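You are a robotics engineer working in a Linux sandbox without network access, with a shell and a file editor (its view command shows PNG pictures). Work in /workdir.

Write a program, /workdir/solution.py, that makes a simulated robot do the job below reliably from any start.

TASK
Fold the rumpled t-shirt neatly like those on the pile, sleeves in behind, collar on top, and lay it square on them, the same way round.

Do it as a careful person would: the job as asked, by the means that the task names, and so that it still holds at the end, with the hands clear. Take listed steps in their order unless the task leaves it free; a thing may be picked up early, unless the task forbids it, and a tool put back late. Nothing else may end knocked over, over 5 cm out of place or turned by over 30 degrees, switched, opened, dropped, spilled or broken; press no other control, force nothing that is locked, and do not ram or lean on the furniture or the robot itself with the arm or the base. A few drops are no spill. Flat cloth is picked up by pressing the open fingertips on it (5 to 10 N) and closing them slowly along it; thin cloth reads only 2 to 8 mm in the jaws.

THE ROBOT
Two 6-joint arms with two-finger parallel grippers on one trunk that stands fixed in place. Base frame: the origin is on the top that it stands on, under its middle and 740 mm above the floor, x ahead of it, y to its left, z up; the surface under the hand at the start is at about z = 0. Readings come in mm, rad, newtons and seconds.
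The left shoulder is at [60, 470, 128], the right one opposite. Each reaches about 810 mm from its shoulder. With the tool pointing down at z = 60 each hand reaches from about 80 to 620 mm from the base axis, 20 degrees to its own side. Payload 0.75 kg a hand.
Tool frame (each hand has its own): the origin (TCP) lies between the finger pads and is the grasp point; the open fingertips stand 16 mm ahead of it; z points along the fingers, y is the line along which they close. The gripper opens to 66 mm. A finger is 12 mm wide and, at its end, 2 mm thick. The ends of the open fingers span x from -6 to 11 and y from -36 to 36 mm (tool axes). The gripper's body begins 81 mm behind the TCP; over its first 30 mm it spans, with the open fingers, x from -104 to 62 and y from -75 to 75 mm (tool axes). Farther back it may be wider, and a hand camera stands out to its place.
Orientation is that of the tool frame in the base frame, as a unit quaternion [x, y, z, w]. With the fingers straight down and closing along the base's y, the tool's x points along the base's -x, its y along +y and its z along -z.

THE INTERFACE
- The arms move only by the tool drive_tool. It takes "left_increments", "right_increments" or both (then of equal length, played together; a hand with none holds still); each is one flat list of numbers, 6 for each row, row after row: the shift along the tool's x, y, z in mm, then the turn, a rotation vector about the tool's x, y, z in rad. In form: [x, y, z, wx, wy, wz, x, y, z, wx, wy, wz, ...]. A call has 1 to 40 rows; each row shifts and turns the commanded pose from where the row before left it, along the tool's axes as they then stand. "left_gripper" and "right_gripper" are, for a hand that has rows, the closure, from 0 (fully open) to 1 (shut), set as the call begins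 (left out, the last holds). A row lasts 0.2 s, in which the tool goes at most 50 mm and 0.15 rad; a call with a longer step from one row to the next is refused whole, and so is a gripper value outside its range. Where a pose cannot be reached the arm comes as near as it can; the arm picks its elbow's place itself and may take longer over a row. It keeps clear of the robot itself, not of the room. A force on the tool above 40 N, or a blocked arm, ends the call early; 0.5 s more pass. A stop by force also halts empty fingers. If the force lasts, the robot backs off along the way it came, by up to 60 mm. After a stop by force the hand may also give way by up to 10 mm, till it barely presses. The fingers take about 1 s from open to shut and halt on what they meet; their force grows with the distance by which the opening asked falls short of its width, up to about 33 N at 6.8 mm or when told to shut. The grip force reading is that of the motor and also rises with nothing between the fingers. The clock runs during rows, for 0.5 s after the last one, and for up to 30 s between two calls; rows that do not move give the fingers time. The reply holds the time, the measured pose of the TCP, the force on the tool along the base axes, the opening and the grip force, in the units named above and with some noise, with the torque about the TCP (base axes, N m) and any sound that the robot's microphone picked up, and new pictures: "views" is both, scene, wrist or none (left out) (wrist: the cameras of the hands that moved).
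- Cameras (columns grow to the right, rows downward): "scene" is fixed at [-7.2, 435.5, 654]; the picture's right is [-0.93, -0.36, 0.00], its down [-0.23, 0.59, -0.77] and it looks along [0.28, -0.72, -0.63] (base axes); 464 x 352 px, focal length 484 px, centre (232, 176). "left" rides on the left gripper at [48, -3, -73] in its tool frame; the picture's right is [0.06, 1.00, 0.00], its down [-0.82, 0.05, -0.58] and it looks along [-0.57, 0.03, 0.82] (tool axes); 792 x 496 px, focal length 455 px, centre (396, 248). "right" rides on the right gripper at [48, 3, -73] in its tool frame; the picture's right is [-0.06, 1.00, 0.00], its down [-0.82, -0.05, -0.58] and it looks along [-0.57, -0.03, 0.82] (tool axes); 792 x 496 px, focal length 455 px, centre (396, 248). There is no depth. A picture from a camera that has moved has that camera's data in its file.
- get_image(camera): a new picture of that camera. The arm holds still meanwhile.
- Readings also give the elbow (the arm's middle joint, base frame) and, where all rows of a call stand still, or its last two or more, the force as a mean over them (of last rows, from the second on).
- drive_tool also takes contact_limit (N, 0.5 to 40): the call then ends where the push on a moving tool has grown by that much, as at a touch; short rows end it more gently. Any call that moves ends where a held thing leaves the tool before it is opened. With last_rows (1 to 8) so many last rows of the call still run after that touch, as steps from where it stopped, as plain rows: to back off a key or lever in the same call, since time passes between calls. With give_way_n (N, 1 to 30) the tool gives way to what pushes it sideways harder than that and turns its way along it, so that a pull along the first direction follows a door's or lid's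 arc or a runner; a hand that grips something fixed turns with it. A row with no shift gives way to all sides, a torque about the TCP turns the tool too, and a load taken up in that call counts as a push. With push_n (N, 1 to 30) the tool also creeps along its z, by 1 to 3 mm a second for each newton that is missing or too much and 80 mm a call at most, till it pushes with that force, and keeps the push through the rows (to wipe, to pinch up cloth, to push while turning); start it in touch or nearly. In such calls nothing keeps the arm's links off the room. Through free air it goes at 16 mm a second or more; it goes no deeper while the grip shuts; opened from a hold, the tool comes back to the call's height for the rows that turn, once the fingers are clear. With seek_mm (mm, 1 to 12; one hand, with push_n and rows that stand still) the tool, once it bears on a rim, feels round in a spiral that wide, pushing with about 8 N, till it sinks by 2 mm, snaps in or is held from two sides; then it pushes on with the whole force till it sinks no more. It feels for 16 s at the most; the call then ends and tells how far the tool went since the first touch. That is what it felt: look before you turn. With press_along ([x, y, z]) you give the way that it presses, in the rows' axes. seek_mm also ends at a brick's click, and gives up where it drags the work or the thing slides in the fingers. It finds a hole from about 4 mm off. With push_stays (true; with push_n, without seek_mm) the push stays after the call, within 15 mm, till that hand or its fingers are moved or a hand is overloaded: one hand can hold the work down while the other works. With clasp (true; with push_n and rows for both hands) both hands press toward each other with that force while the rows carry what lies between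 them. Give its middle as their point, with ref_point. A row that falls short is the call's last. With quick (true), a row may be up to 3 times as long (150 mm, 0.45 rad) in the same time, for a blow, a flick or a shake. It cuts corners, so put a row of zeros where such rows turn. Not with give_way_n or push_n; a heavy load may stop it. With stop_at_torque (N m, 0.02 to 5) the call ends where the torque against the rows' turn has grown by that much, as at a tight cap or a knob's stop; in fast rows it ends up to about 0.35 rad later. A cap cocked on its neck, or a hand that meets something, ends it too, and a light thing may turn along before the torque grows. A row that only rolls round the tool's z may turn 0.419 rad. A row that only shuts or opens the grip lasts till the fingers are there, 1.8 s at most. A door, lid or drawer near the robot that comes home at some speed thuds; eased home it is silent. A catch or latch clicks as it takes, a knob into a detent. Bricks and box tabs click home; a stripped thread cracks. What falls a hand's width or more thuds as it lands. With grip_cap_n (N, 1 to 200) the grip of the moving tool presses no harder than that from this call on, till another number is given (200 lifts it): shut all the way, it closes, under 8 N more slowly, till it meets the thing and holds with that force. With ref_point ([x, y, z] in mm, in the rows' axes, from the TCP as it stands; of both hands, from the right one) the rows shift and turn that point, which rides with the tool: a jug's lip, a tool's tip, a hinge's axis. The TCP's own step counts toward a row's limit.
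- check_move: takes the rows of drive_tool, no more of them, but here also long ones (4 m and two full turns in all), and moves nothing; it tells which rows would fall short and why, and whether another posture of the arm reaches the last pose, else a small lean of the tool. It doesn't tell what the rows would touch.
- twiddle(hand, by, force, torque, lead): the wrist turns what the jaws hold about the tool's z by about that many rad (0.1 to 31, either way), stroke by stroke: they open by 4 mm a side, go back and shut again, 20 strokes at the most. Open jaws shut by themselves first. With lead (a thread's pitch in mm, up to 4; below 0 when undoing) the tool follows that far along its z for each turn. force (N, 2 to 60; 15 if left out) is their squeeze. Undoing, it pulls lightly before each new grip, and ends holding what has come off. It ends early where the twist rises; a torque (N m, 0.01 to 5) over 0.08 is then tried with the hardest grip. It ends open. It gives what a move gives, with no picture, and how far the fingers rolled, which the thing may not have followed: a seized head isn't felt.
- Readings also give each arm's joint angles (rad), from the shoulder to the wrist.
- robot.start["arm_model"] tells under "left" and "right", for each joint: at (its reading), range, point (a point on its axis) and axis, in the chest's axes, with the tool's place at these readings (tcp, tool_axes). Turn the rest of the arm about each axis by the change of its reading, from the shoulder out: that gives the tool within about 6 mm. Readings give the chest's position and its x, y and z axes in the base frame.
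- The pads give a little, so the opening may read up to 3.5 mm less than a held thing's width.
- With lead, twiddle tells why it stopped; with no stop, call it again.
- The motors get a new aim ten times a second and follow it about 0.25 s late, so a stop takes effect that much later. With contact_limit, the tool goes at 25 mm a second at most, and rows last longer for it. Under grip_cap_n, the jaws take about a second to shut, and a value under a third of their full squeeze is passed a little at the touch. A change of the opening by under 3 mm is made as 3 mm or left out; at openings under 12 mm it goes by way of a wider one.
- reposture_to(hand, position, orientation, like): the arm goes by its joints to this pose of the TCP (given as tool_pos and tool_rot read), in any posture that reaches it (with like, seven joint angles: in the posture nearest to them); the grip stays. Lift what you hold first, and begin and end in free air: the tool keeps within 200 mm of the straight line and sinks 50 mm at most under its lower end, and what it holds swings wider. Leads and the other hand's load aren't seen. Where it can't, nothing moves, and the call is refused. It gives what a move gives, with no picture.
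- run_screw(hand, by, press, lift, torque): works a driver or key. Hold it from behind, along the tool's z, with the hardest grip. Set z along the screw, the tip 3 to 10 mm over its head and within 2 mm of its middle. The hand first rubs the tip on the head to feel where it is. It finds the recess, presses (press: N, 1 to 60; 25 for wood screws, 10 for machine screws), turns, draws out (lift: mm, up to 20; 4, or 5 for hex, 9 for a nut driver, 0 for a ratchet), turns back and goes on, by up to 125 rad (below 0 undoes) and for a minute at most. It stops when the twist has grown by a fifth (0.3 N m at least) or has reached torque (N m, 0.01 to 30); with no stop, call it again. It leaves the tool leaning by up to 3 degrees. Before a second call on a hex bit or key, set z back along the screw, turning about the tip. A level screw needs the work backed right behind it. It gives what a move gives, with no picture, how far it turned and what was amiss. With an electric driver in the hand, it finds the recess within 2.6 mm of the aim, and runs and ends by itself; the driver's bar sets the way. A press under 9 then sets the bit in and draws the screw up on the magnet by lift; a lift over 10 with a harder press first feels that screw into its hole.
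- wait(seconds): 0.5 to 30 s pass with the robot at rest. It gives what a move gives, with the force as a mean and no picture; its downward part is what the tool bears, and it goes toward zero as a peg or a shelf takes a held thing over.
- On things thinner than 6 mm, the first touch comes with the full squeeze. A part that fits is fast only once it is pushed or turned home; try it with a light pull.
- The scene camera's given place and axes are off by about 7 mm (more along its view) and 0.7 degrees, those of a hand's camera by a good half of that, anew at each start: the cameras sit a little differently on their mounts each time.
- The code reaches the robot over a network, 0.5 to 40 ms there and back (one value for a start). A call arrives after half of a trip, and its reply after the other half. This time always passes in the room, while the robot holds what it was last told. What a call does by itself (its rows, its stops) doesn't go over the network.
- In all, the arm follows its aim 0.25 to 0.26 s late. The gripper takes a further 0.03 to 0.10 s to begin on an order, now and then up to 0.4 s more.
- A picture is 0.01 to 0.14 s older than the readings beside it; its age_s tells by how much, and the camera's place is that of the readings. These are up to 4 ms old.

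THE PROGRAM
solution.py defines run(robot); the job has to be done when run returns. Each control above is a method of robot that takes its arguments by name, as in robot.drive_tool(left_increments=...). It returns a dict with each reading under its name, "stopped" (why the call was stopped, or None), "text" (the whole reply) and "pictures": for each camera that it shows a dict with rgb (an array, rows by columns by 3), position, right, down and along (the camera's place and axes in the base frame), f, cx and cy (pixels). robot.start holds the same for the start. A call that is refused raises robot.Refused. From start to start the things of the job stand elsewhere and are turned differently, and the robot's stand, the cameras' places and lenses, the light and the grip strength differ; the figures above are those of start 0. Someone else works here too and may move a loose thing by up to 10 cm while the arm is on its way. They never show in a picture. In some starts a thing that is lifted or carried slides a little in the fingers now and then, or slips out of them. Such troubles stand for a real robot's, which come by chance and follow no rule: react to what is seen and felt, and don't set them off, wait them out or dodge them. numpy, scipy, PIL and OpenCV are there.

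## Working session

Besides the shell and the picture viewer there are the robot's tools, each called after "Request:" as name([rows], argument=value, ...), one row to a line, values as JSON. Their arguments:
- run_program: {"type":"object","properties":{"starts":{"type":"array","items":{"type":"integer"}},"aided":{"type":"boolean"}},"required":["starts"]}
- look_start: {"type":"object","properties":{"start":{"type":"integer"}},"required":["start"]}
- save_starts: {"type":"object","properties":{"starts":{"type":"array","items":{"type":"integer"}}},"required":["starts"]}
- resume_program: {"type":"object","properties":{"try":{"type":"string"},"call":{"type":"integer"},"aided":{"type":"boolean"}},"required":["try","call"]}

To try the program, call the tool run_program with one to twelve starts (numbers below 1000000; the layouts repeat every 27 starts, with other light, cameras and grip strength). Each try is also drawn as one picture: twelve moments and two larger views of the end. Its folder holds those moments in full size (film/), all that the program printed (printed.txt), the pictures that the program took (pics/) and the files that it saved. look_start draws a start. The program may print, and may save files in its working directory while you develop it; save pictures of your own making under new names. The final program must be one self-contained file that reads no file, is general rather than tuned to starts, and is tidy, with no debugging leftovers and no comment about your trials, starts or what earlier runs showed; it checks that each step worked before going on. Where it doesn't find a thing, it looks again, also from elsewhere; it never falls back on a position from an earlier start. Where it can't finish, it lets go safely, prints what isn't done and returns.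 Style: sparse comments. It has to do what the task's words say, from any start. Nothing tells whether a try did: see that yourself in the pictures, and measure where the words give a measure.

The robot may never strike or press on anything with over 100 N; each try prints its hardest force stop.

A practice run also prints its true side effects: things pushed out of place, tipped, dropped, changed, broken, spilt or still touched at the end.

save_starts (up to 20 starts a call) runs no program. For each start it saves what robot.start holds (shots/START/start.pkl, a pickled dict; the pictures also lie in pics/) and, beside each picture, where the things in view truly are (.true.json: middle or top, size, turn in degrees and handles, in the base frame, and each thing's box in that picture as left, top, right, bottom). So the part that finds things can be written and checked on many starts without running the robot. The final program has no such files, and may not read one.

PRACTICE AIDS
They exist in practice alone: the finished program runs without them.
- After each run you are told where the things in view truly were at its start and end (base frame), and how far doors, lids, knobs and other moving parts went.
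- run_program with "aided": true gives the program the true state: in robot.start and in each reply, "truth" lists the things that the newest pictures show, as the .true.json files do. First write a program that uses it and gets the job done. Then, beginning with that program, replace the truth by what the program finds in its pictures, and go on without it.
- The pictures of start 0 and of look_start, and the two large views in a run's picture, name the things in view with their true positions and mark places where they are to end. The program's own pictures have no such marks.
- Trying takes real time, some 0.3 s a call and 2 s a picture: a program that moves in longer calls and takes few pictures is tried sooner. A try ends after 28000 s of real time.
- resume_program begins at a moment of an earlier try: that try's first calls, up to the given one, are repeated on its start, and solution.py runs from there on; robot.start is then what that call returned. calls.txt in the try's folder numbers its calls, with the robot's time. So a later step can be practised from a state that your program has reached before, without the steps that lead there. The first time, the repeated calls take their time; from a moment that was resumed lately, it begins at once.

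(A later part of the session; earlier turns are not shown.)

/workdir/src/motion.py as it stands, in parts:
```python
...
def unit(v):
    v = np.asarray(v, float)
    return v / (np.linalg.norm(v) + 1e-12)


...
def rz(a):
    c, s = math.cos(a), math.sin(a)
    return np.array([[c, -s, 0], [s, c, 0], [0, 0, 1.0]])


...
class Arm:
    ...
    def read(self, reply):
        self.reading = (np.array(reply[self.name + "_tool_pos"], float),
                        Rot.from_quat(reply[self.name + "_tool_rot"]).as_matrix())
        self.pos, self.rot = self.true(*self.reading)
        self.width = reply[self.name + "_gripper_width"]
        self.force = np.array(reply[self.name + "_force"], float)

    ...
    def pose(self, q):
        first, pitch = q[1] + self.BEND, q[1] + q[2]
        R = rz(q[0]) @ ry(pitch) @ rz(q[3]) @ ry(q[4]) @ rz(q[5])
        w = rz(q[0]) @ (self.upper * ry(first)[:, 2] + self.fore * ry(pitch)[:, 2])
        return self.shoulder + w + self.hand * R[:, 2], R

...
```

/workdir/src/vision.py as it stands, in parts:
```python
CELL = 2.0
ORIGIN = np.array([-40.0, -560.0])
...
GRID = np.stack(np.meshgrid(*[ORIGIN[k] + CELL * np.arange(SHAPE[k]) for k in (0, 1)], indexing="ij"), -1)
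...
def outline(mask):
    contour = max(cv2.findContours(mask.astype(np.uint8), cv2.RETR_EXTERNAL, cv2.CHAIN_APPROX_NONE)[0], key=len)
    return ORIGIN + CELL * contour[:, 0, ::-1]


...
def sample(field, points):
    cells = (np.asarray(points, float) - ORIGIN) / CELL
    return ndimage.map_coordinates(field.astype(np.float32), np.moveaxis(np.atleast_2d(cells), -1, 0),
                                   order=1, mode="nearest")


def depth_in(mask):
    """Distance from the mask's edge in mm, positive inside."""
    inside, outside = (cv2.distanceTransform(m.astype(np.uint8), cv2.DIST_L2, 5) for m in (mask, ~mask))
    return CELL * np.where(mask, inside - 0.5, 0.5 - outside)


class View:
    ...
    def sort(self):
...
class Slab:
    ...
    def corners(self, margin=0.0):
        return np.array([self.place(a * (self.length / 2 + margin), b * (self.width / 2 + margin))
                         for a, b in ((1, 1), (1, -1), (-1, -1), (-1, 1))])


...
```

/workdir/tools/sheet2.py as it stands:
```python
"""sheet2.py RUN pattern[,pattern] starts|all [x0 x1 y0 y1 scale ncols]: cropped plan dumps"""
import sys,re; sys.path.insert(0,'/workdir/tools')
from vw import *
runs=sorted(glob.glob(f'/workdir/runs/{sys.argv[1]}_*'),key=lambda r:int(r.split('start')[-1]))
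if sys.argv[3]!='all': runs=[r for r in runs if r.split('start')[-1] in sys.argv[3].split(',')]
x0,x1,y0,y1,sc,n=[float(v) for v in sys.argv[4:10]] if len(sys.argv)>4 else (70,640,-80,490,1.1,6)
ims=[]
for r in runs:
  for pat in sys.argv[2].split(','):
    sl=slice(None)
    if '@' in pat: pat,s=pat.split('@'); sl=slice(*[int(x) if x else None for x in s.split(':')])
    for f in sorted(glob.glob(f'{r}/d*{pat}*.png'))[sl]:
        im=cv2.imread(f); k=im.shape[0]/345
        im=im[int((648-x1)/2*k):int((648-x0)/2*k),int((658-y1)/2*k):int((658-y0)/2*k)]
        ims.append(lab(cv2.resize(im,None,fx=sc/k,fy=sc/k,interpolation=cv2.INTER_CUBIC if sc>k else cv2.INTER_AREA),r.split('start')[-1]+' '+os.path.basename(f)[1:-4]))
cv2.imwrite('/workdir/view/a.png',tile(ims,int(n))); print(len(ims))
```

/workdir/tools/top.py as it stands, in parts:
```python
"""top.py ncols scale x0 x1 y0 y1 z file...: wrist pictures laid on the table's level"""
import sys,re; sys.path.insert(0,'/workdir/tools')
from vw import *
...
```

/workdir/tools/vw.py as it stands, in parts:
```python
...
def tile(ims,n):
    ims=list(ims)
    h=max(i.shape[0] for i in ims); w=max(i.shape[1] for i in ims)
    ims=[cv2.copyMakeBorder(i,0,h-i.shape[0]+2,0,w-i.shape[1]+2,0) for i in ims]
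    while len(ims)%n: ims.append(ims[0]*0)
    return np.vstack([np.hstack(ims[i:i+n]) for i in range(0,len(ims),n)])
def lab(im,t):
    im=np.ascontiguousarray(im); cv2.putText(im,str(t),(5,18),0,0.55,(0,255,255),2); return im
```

View /workdir/view/a.png

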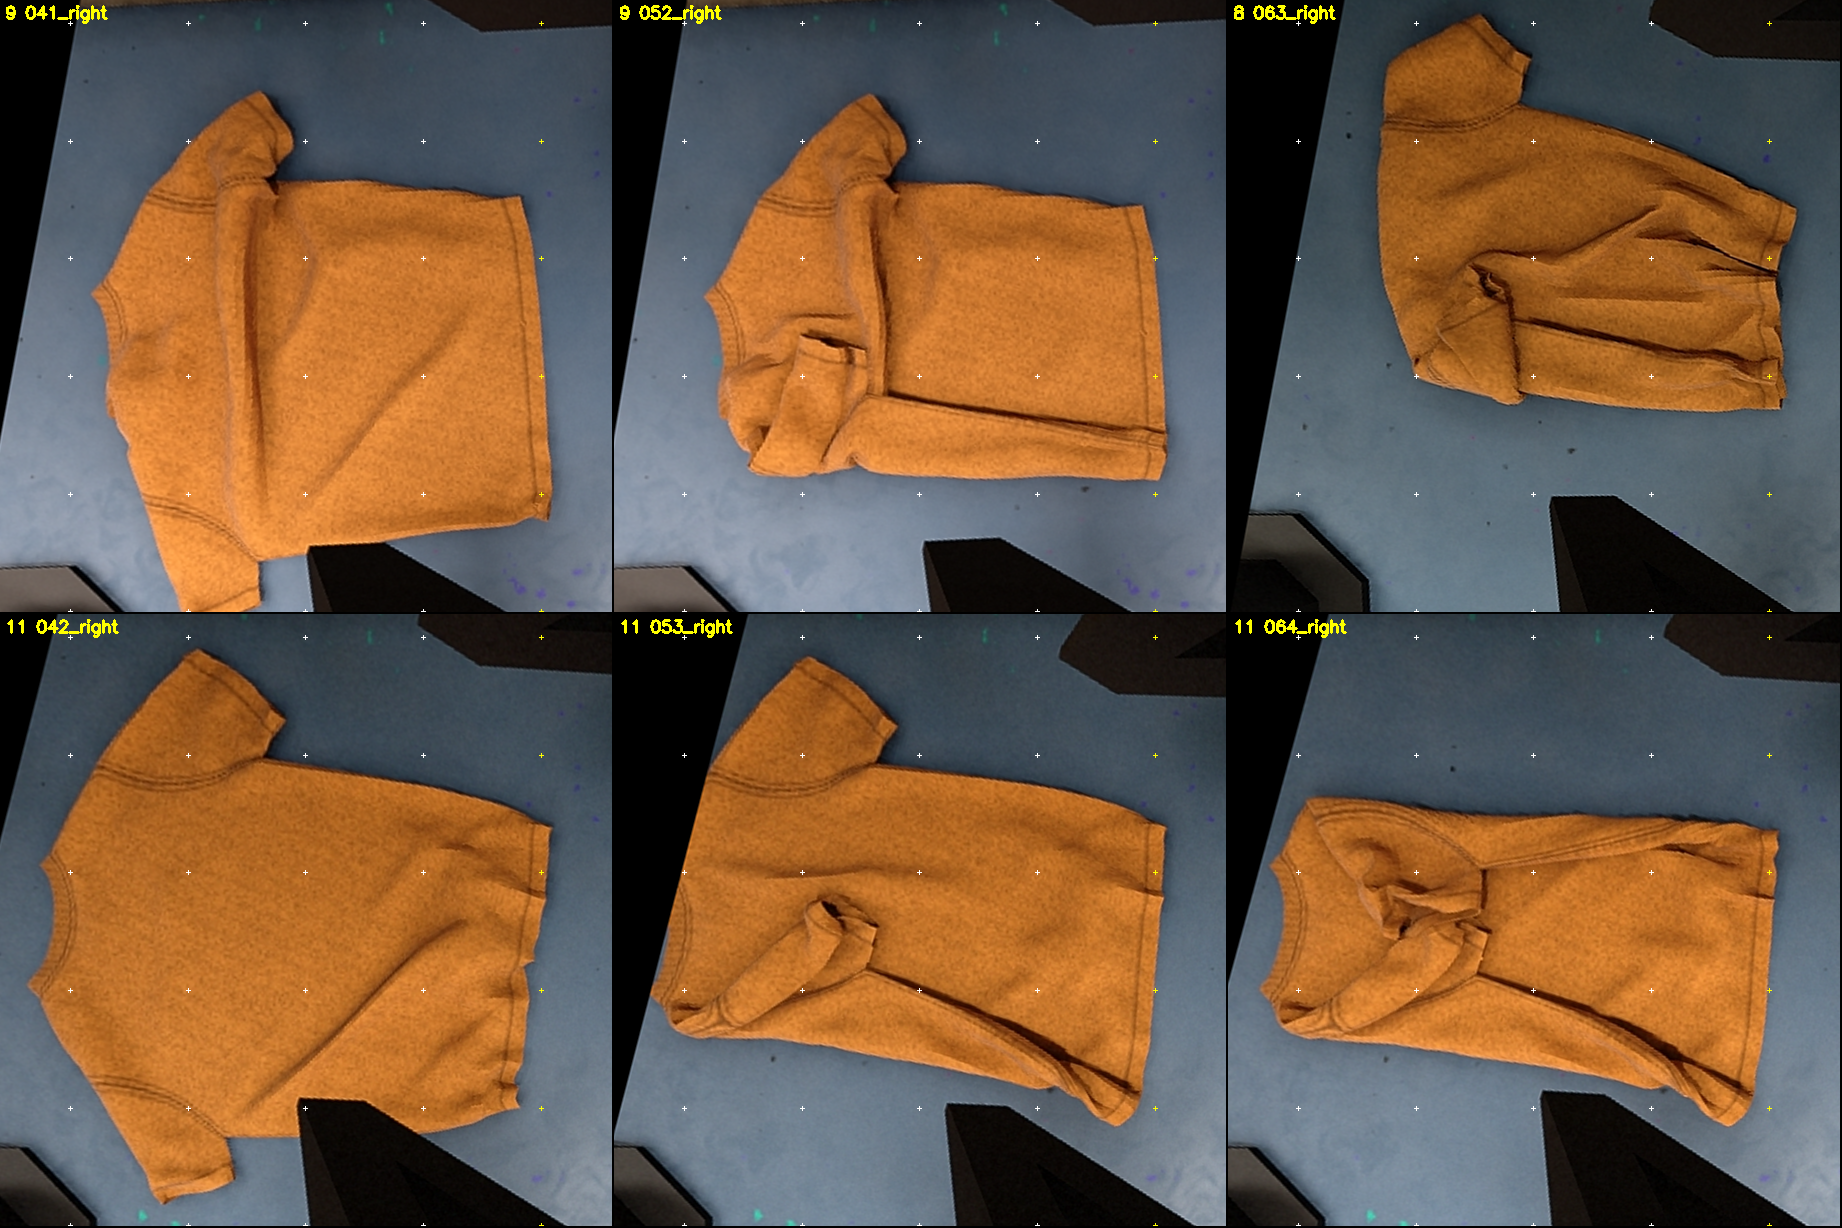

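```bash
cd /workdir && for s in 1 3; do head -9 runs/011_start$s/printed.txt | cut -c1-210; done; python3 tools/sheet2.py 011 heap,laid,diag 1,3,12 0 640 -200 560 0.8 6
```

```text
layout 1
t 14.8 wall 642.0
pinch True 3.0 25.6
   truth [[388, 201, 6], [316, 62, 4], [298, 83, 1], [363, 474, 12]] neck [292.0, 291.0, 2.0] open 0.38 top 55.0 
length 403.50434443089665
pinch True 3.7 47.0
   truth [[383, 144, 4], [467, -20, 10], [452, 1, 11], [434, 418, 13]] neck [363.0, 223.0, 2.0] open 0.34 top 56.0 
side 131.60414706833927 1.8049175614183413
pinch True 8.1 1.9 71.0
layout 3
t 14.5 wall 586.0
pinch True 2.8 27.0
   truth [[359, 259, 4], [354, 58, 2], [329, 76, 2], [372, 470, 21]] neck [279.0, 267.0, 3.0] open 0.4 top 60.0 
length 403.71832708417986
pinch True 4.8 48.5
   truth [[337, 159, 2], [473, -11, 7], [203, 79, 1], [444, 423, 11]] neck [304.0, 309.0, 2.0] open 0.56 top 37.0 
side 276.24132852542544 2.598260077708479
pinch False 0.0 4.5 70.0
9
```

View /workdir/view/a.png

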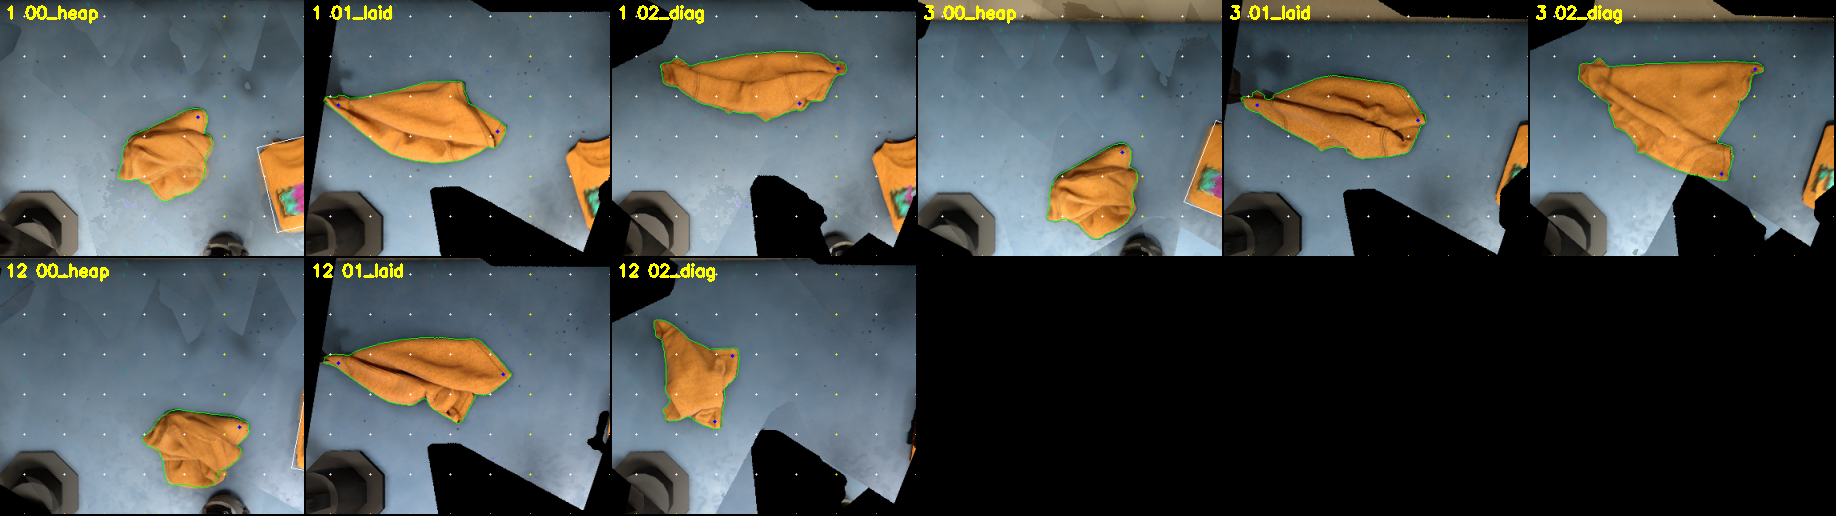

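```bash
cd /workdir && cat > src/shape.py <<'E'


# Half of a flat t-shirt as (across, along from the hem): hem, armpit, cuff's corners, shoulder, collar's corner.
HALF = np.array([(155, 0), (160, 250), (195, 240), (235, 318), (135, 378), (57, 425)], float)
PATTERN = np.vstack([[(0, 0)], HALF, [(0, 410)], HALF[::-1] * (-1, 1)])
HEM, ARMPIT, UNDERARM, CUFF, SHOULDER, COLLAR, NECK = range(1, 8)


def normal(v):
    """The vector turned a quarter to the right."""
    return np.array([v[1], -v[0]])


def along_edges(corners, count):
    shares = (np.arange(count) / count)[None, :, None]
    return (corners[:, None] * (1 - shares) + np.roll(corners, -1, 0)[:, None] * shares).reshape(-1, 2)


def distance_to(points, corners):
    edges = np.roll(corners, -1, 0) - corners
    d = points[:, None] - corners
    share = np.clip((d * edges).sum(2) / ((edges ** 2).sum(1) + 1e-9), 0, 1)
    return np.linalg.norm(d - share[..., None] * edges, axis=2).min(1)


class Shirt:
    """The pattern laid on an outline, first as it is, then bent to follow it."""

    def __init__(self, mask):
        depth, edge, middle = depth_in(mask), outline(mask)[::5], GRID[mask].mean(0)
        self.mask = mask
        self.cover = mask.sum() * CELL ** 2 / cv2.contourArea(PATTERN.astype(np.float32))

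        def placed(pose):
            return pose[:2] + (PATTERN - (0, 205)) @ rz(math.pi / 2 - pose[2])[:2, :2]

        def gaps(corners):
            return np.r_[sample(depth, along_edges(corners, 6)), distance_to(edge, corners)]

        starts = sorted(([*middle, a] for a in np.arange(0, 6.28, 0.2)),
                        key=lambda pose: np.abs(gaps(placed(np.array(pose)))).mean())
        rigid = min((optimize.least_squares(lambda pose: gaps(placed(pose)), start, loss="soft_l1", f_scale=5,
                                            x_scale=(1, 1, 0.005), max_nfev=15) for start in starts[:3]),
                    key=lambda fit: fit.cost)
        self.ideal = placed(rigid.x)

        def bent(x):
            shift = x.reshape(-1, 2)
            return np.r_[gaps(self.ideal + shift), 0.1 * x, 0.3 * (shift - np.roll(shift, 1, 0)).ravel()]

        x = optimize.least_squares(bent, np.zeros(PATTERN.size), loss="soft_l1", f_scale=5, max_nfev=15).x
        self.corners = self.ideal + x.reshape(-1, 2)
        self.misfit = float(np.sqrt((gaps(self.corners) ** 2).mean()))
        self.strain = np.linalg.norm(x.reshape(-1, 2), axis=1)
        self.hem = (self.corners[HEM] + self.corners[-HEM]) / 2
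        self.top = (self.corners[COLLAR] + self.corners[-COLLAR]) / 2
        self.axis = unit(self.top - self.hem)
        self.length = float(np.linalg.norm(self.top - self.hem))

    def width(self, k):
        return float(np.linalg.norm(self.corners[k] - self.corners[-k]))


def find_sides(mask):
    """Side seams in the outline, the best first: hem corner, cuff's corner, heading of the seam, outward way."""
    edge = outline(mask)
    hull = np.sort(cv2.convexHull(edge.astype(np.float32), returnPoints=False).ravel())
    found = []
    for first, last in zip(hull, np.r_[hull[1:], hull[0] + len(edge)]):
        for start, end, way in ((first, last, 1), (last, first, -1)):
            run = edge[np.arange(start - 60 * way, end + 90 * way, way) % len(edge)]
            bay = run[60:-89]
            if len(bay) < 40:
                continue
            chord = unit(bay[-1] - bay[0])
            depth = np.abs((bay - bay[0]) @ normal(chord))
            notch = int(np.argmax(depth))
            seam = unit(bay[notch] - bay[0])
            out = normal(seam) * np.sign(normal(seam) @ chord)
            before = run[:60 + notch // 2]
            hem = before[np.argmax(before @ (0.8 * out - seam))]
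            after = run[60 + notch:]
            cuff = after[np.argmax(after @ (out + 0.35 * seam))]
            length, sleeve = np.linalg.norm(bay[notch] - hem), cuff - bay[notch]
            crooked = np.abs((bay[:notch + 1] - hem) @ normal(unit(bay[notch] - hem))).max()
            error = np.array([(length - 250) / 45, (sleeve @ out - 70) / 35, (sleeve @ seam - 60) / 45, crooked / 25])
            if depth[notch] > 10 and np.abs(error).max() < 1:
                found.append((np.linalg.norm(error), hem, cuff, unit(bay[notch] - hem), out))
    return [side[1:] for side in sorted(found, key=lambda side: side[0])]
E
cat > tools/t_shape.py <<'E'
import sys,glob,time; sys.path.insert(0,'/workdir/tools')
from vw import *
ns={}; exec(''.join(open(f'/workdir/src/{f}.py').read() for f in ('motion','vision','shape')),ns); globals().update(ns)
c=lambda p: tuple(int(round(x)) for x in ((np.asarray(p)[:2]-ORIGIN)/CELL)[::-1])
ims=[]
for f in sorted(sum([glob.glob(f'/workdir/runs/{p}') for p in sys.argv[1:]],[])):
    m=cv2.imread(f,0)>0; im=np.dstack([m*90]*3).astype(np.uint8)
    t=time.time(); s=Shirt(m); dt=time.time()-t
    cv2.polylines(im,[np.array([c(p) for p in s.corners])],True,(0,255,0),1)
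    for k,(hem,cuff,seam,out) in enumerate(find_sides(m)):
        cv2.line(im,c(hem),c(cuff),(0,0,255) if k==0 else (255,100,0),1); cv2.circle(im,c(hem),4,(0,255,255),-1)
    im=np.ascontiguousarray(im[::-1,::-1][0:310,70:380])
    cv2.putText(im,f'c{s.cover:.2f} m{s.misfit:.1f} s{s.strain.max():.0f} L{s.length:.0f} w{s.width(HEM):.0f} {s.width(ARMPIT):.0f}',(3,300),0,.45,(255,255,255))
    ims.append(lab(im,f.split('start')[-1][:-4]))
cv2.imwrite('/workdir/view/a.png',tile(ims,6)); print(len(ims),dt)
E
python3 tools/t_shape.py '011*/m*diag.png' '011*/m*flat.png'
```

```text
23 0.10367083549499512
```

View /workdir/view/a.png

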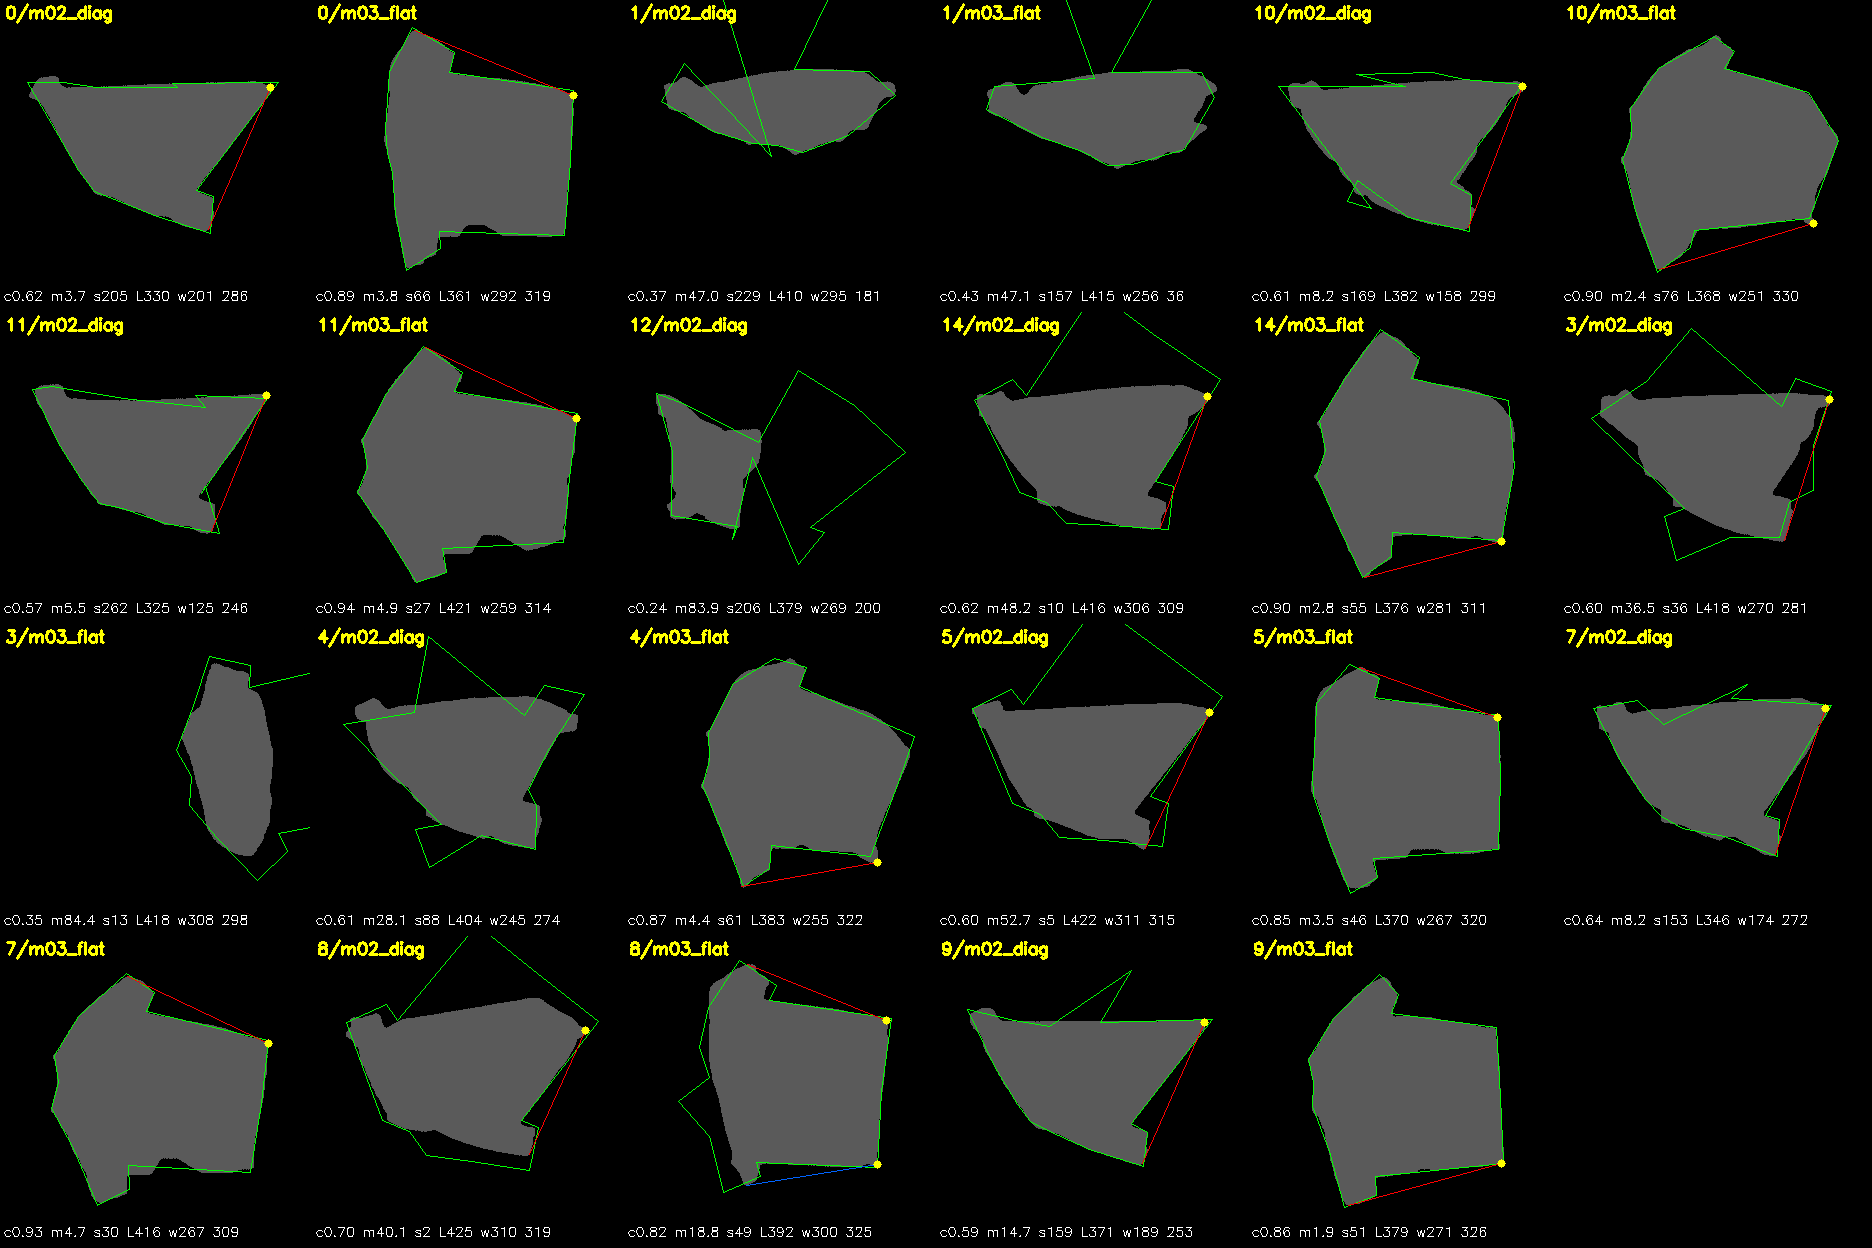

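```bash
cd /workdir; ls; ls runs | tail -30; cat mk.sh; wc -l src/*.py exp/*.py tools/*.py; cat src/motion.py
```

```text
__pycache__
exp
mk.sh
pics
runs
shots
solution.py
src
start0
tools
view
007_start2
007_start3
007_start4
007_start5
007_start6
007_start7
007_start8
007_start9
008_start0
008_start1
008_start2
008_start3
008_start4
008_start5
008_start7
008_start8
009_start4
010_start7
011_start0
011_start1
011_start10
011_start11
011_start12
011_start14
011_start3
011_start4
011_start5
011_start7
011_start8
011_start9
#!/bin/bash
cd /workdir; cat "$@" > solution.py; python3 -m py_compile solution.py
   59 src/debug.py
  121 src/hands.py
  226 src/motion.py
   89 src/shape.py
  258 src/vision.py
   15 exp/common.py
   16 exp/e1.py
   14 exp/e2.py
   19 exp/e3.py
   43 exp/e4.py
   84 exp/e5.py
   22 exp/k1.py
   19 tools/cal0.py
   54 tools/cal1.py
   27 tools/cal2.py
   33 tools/cal3.py
   16 tools/dry.py
   27 tools/fake.py
    6 tools/heap.py
   18 tools/sheet.py
   16 tools/sheet2.py
   14 tools/show.py
   18 tools/t_cal.py
   19 tools/t_pile.py
   15 tools/t_shape.py
    7 tools/top.py
   26 tools/vw.py
 1281 total
import math

import cv2
import numpy as np
from scipy import ndimage, optimize
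from scipy.spatial.transform import Rotation as Rot

UP = np.array([0.0, 0.0, 1.0])
TIP = 16.0
BODY = np.array([[x, y, -81.0] for x in (-104, 62) for y in (-75, 75)] + [[0, 0, TIP]])


def unit(v):
    v = np.asarray(v, float)
    return v / (np.linalg.norm(v) + 1e-12)


def wrap(a):
    return (a + math.pi) % (2 * math.pi) - math.pi


def heading(v):
    return math.atan2(v[1], v[0])


def ray(a):
    return np.array([math.cos(a), math.sin(a)])


def at(xy, z):
    return np.array([xy[0], xy[1], z], float)


def rz(a):
    c, s = math.cos(a), math.sin(a)
    return np.array([[c, -s, 0], [s, c, 0], [0, 0, 1.0]])


def ry(a):
    c, s = math.cos(a), math.sin(a)
    return np.array([[c, 0, s], [0, 1.0, 0], [-s, 0, c]])


def tilt(lean, toward):
    """The turn that makes downward fingers point toward a heading."""
    return rz(toward) @ ry(-lean) @ rz(-toward)


def tool_axes(yaw, lean=0.0, toward=0.0):
    """Fingers down, closing across the heading yaw, then leant."""
    return tilt(lean, toward) @ rz(yaw) @ ry(math.pi)


class Arm:
    """One arm. Its poses are true ones: the joints' errors are taken off on the way to the motors."""

    BEND = 0.196
    SWING = 1.325

    def __init__(self, name, start):
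        model = start["arm_model"][name]
        points = np.array(model["point"], float)
        self.name = name
        self.side = 1.0 if points[1, 1] > 0 else -1.0
        self.shoulder = points[1] + np.array(start["chest position"], float)
        self.upper = np.linalg.norm(points[3] - points[1])
        self.fore = np.linalg.norm(points[5] - points[3])
        self.hand = np.linalg.norm(np.array(model["tcp"]) - points[5])
        self.limits = np.array(model["range"], float)[[0, 1, 3, 4, 5, 6]]
        self.error = np.zeros(12)
        self.fingers = None
        self.wall = 1e3
        self.closure = 0.0
        self.read(start)
        self.sync()

    def read(self, reply):
        self.reading = (np.array(reply[self.name + "_tool_pos"], float),
                        Rot.from_quat(reply[self.name + "_tool_rot"]).as_matrix())
        self.pos, self.rot = self.true(*self.reading)
        self.width = reply[self.name + "_gripper_width"]
        self.force = np.array(reply[self.name + "_force"], float)

    def sync(self):
        self.p, self.R = self.pos.copy(), self.rot.copy()

    def correct(self, error):
        sent = self.motor(self.p, self.R)
        self.error = np.array(error)
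        self.p, self.R = self.true(*sent)
        self.pos, self.rot = self.true(*self.reading)

    def true(self, p, R):
        return self.pose(self.joints(p, R) + self.error[:6])

    def motor(self, p, R):
        return self.pose(self.joints(p, R) - self.error[:6])

    def bearing(self, p):
        return heading(np.asarray(p)[:2] - self.shoulder[:2])

    def joints(self, p, R):
        w = p - self.hand * R[:, 2] - self.shoulder
        a, b = self.upper, self.fore
        d = np.clip(np.linalg.norm(w), 50, a + b - 1e-3)
        first = math.atan2(math.hypot(w[0], w[1]), w[2]) - math.acos((a * a + d * d - b * b) / (2 * a * d))
        elbow = math.pi - math.acos((a * a + b * b - d * d) / (2 * a * b))
        M = (rz(heading(w)) @ ry(first + elbow)).T @ R
        return np.array([heading(w), first - self.BEND, elbow + self.BEND, math.atan2(M[1, 2], M[0, 2]),
                         math.acos(np.clip(M[2, 2], -1, 1)), math.atan2(M[2, 1], -M[2, 0])])

    def pose(self, q):
        first, pitch = q[1] + self.BEND, q[1] + q[2]
        R = rz(q[0]) @ ry(pitch) @ rz(q[3]) @ ry(q[4]) @ rz(q[5])
        w = rz(q[0]) @ (self.upper * ry(first)[:, 2] + self.fore * ry(pitch)[:, 2])
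        return self.shoulder + w + self.hand * R[:, 2], R

    def reaches(self, p, R, margin=0.05):
        q = self.joints(np.asarray(p, float), R) - self.error[:6]
        inside = np.all((q > self.limits[:, 0] + margin) & (q < self.limits[:, 1] - margin))
        body = p[0] + (BODY @ R[0]).max()
        return bool(inside and q[2] > self.BEND + 0.3 + margin and q[4] > 0.2 and abs(q[3]) < 1.7
                    and -self.side * q[0] < self.SWING - margin / 4 and body < self.wall - 12 - 50 * margin)

    def nearest(self, p, R):
        """The pose at p that is leant from R no more than the arm, the trunk and the wall demand."""
        p = np.asarray(p, float)
        if self.reaches(p, R, 0.1):
            return p, R
        outward, back = self.bearing(p), -self.side * (self.SWING + math.pi / 2)
        for lean in np.arange(0.02, 1.7, 0.02):
            for share in (0.0, 0.25, 0.5, 0.75, 1.0, -0.4):
                leant = tilt(lean, outward + share * wrap(back - outward)) @ R
                if self.reaches(p, leant, 0.1):
                    return p, leant
        raise Trouble(f"the {self.name} hand cannot reach {np.round(p)}")

    def upright(self, p, yaw=None):
        return self.nearest(p, tool_axes(self.bearing(p) if yaw is None else yaw))

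    def yaw(self):
        z = self.R[:, 2]
        level = tilt(-math.acos(np.clip(-z[2], -1, 1)), heading(z)) @ self.R
        return self.bearing(self.p) + wrap(heading(-level[:, 0]) - self.bearing(self.p))

    def swing(self, p, R):
        """Poses along a straight line in the joints."""
        q0, q1 = self.joints(self.p, self.R), self.joints(np.asarray(p, float), R)
        n = max(2, int(np.abs(q1 - q0).max() / 0.08) + 1)
        return [self.pose(q0 + (q1 - q0) * k / n) for k in range(1, n + 1)]


class Trouble(Exception):
    pass


def resample(path, shares):
    """Poses at the given (fractional) indices of a list of poses."""
    out = []
    for s in shares:
        i = min(int(s), len(path) - 2)
        (p0, R0), (p1, R1) = path[i], path[i + 1]
        turn = Rot.from_matrix(R0.T @ R1).as_rotvec()
        out.append((p0 + (p1 - p0) * (s - i), R0 @ Rot.from_rotvec(turn * (s - i)).as_matrix()))
    return out


def rows_of(path):
    rows = []
    for (p0, R0), (p1, R1) in zip(path, path[1:]):
        rows += [*(R0.T @ (p1 - p0)), *Rot.from_matrix(R0.T @ R1).as_rotvec()]
    return [round(float(v), 5) for v in rows]


class Rig:
    def __init__(self, robot):
        self.robot = robot
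        self.left, self.right = Arm("left", robot.start), Arm("right", robot.start)
        self.last = robot.start

    def take(self, reply):
        self.last = reply
        for arm in (self.left, self.right):
            arm.read(reply)
        return reply

    def move(self, paths, step=40.0, turn=0.135, rest=0, grip=None, touch=False, **options):
        """Leads each arm through its poses; all arms start and end together. True if it got there."""
        paths = {arm: [(arm.p, arm.R)] + [(np.asarray(p, float), R) for p, R in way] for arm, way in paths.items()}
        n = max(len(way) for way in paths.values()) - 1
        even = {arm: resample(way, np.linspace(0, len(way) - 1, n + 1)) for arm, way in paths.items()}
        cost = np.zeros(n)
        for way in even.values():
            for i, ((p0, R0), (p1, R1)) in enumerate(zip(way, way[1:])):
                angle = Rot.from_matrix(R0.T @ R1).magnitude()
                cost[i] = max(cost[i], np.linalg.norm(p1 - p0) / step, angle / turn, 1e-6)
        clock = np.concatenate([[0], np.cumsum(cost)])
        shares = np.interp(np.linspace(0, clock[-1], int(math.ceil(clock[-1])) + 1), clock, np.arange(n + 1))
        return self.play({arm: resample(way, shares) + [way[-1]] * rest for arm, way in even.items()},
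                         grip, touch, **options)

    def play(self, paths, grip=None, touch=False, **options):
        """Plays paths of one pose a row; the first pose of each is where the arm was last sent."""
        count = len(next(iter(paths.values()))) - 1
        for first in range(0, count, 40):
            call = dict(options)
            if first + 40 < count:
                call.pop("views", None)
            for arm, way in paths.items():
                call[arm.name + "_increments"] = rows_of([arm.motor(*pose) for pose in way[first:first + 41]])
                closure = grip.get(arm) if isinstance(grip, dict) else grip
                if closure is not None and first == 0:
                    call[arm.name + "_gripper"] = arm.closure = float(closure)
            reply = self.take(self.robot.drive_tool(**call))
            short = bool(reply["stopped"]) or any("out of reach" in key for key in reply)
            for arm, way in paths.items():
                arm.p, arm.R = way[min(first + 40, count)]
                astray = np.linalg.norm(arm.p - arm.pos) > 14 or Rot.from_matrix(arm.R.T @ arm.rot).magnitude() > 0.05
                if short or "push_n" in options or (astray and not touch):
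                    arm.sync()
            if short:
                return False
        return True

    def hold(self, arms, rows=1, grip=None, **options):
        return self.play({arm: [(arm.p, arm.R)] * (rows + 1) for arm in arms}, grip, True, **options)
```

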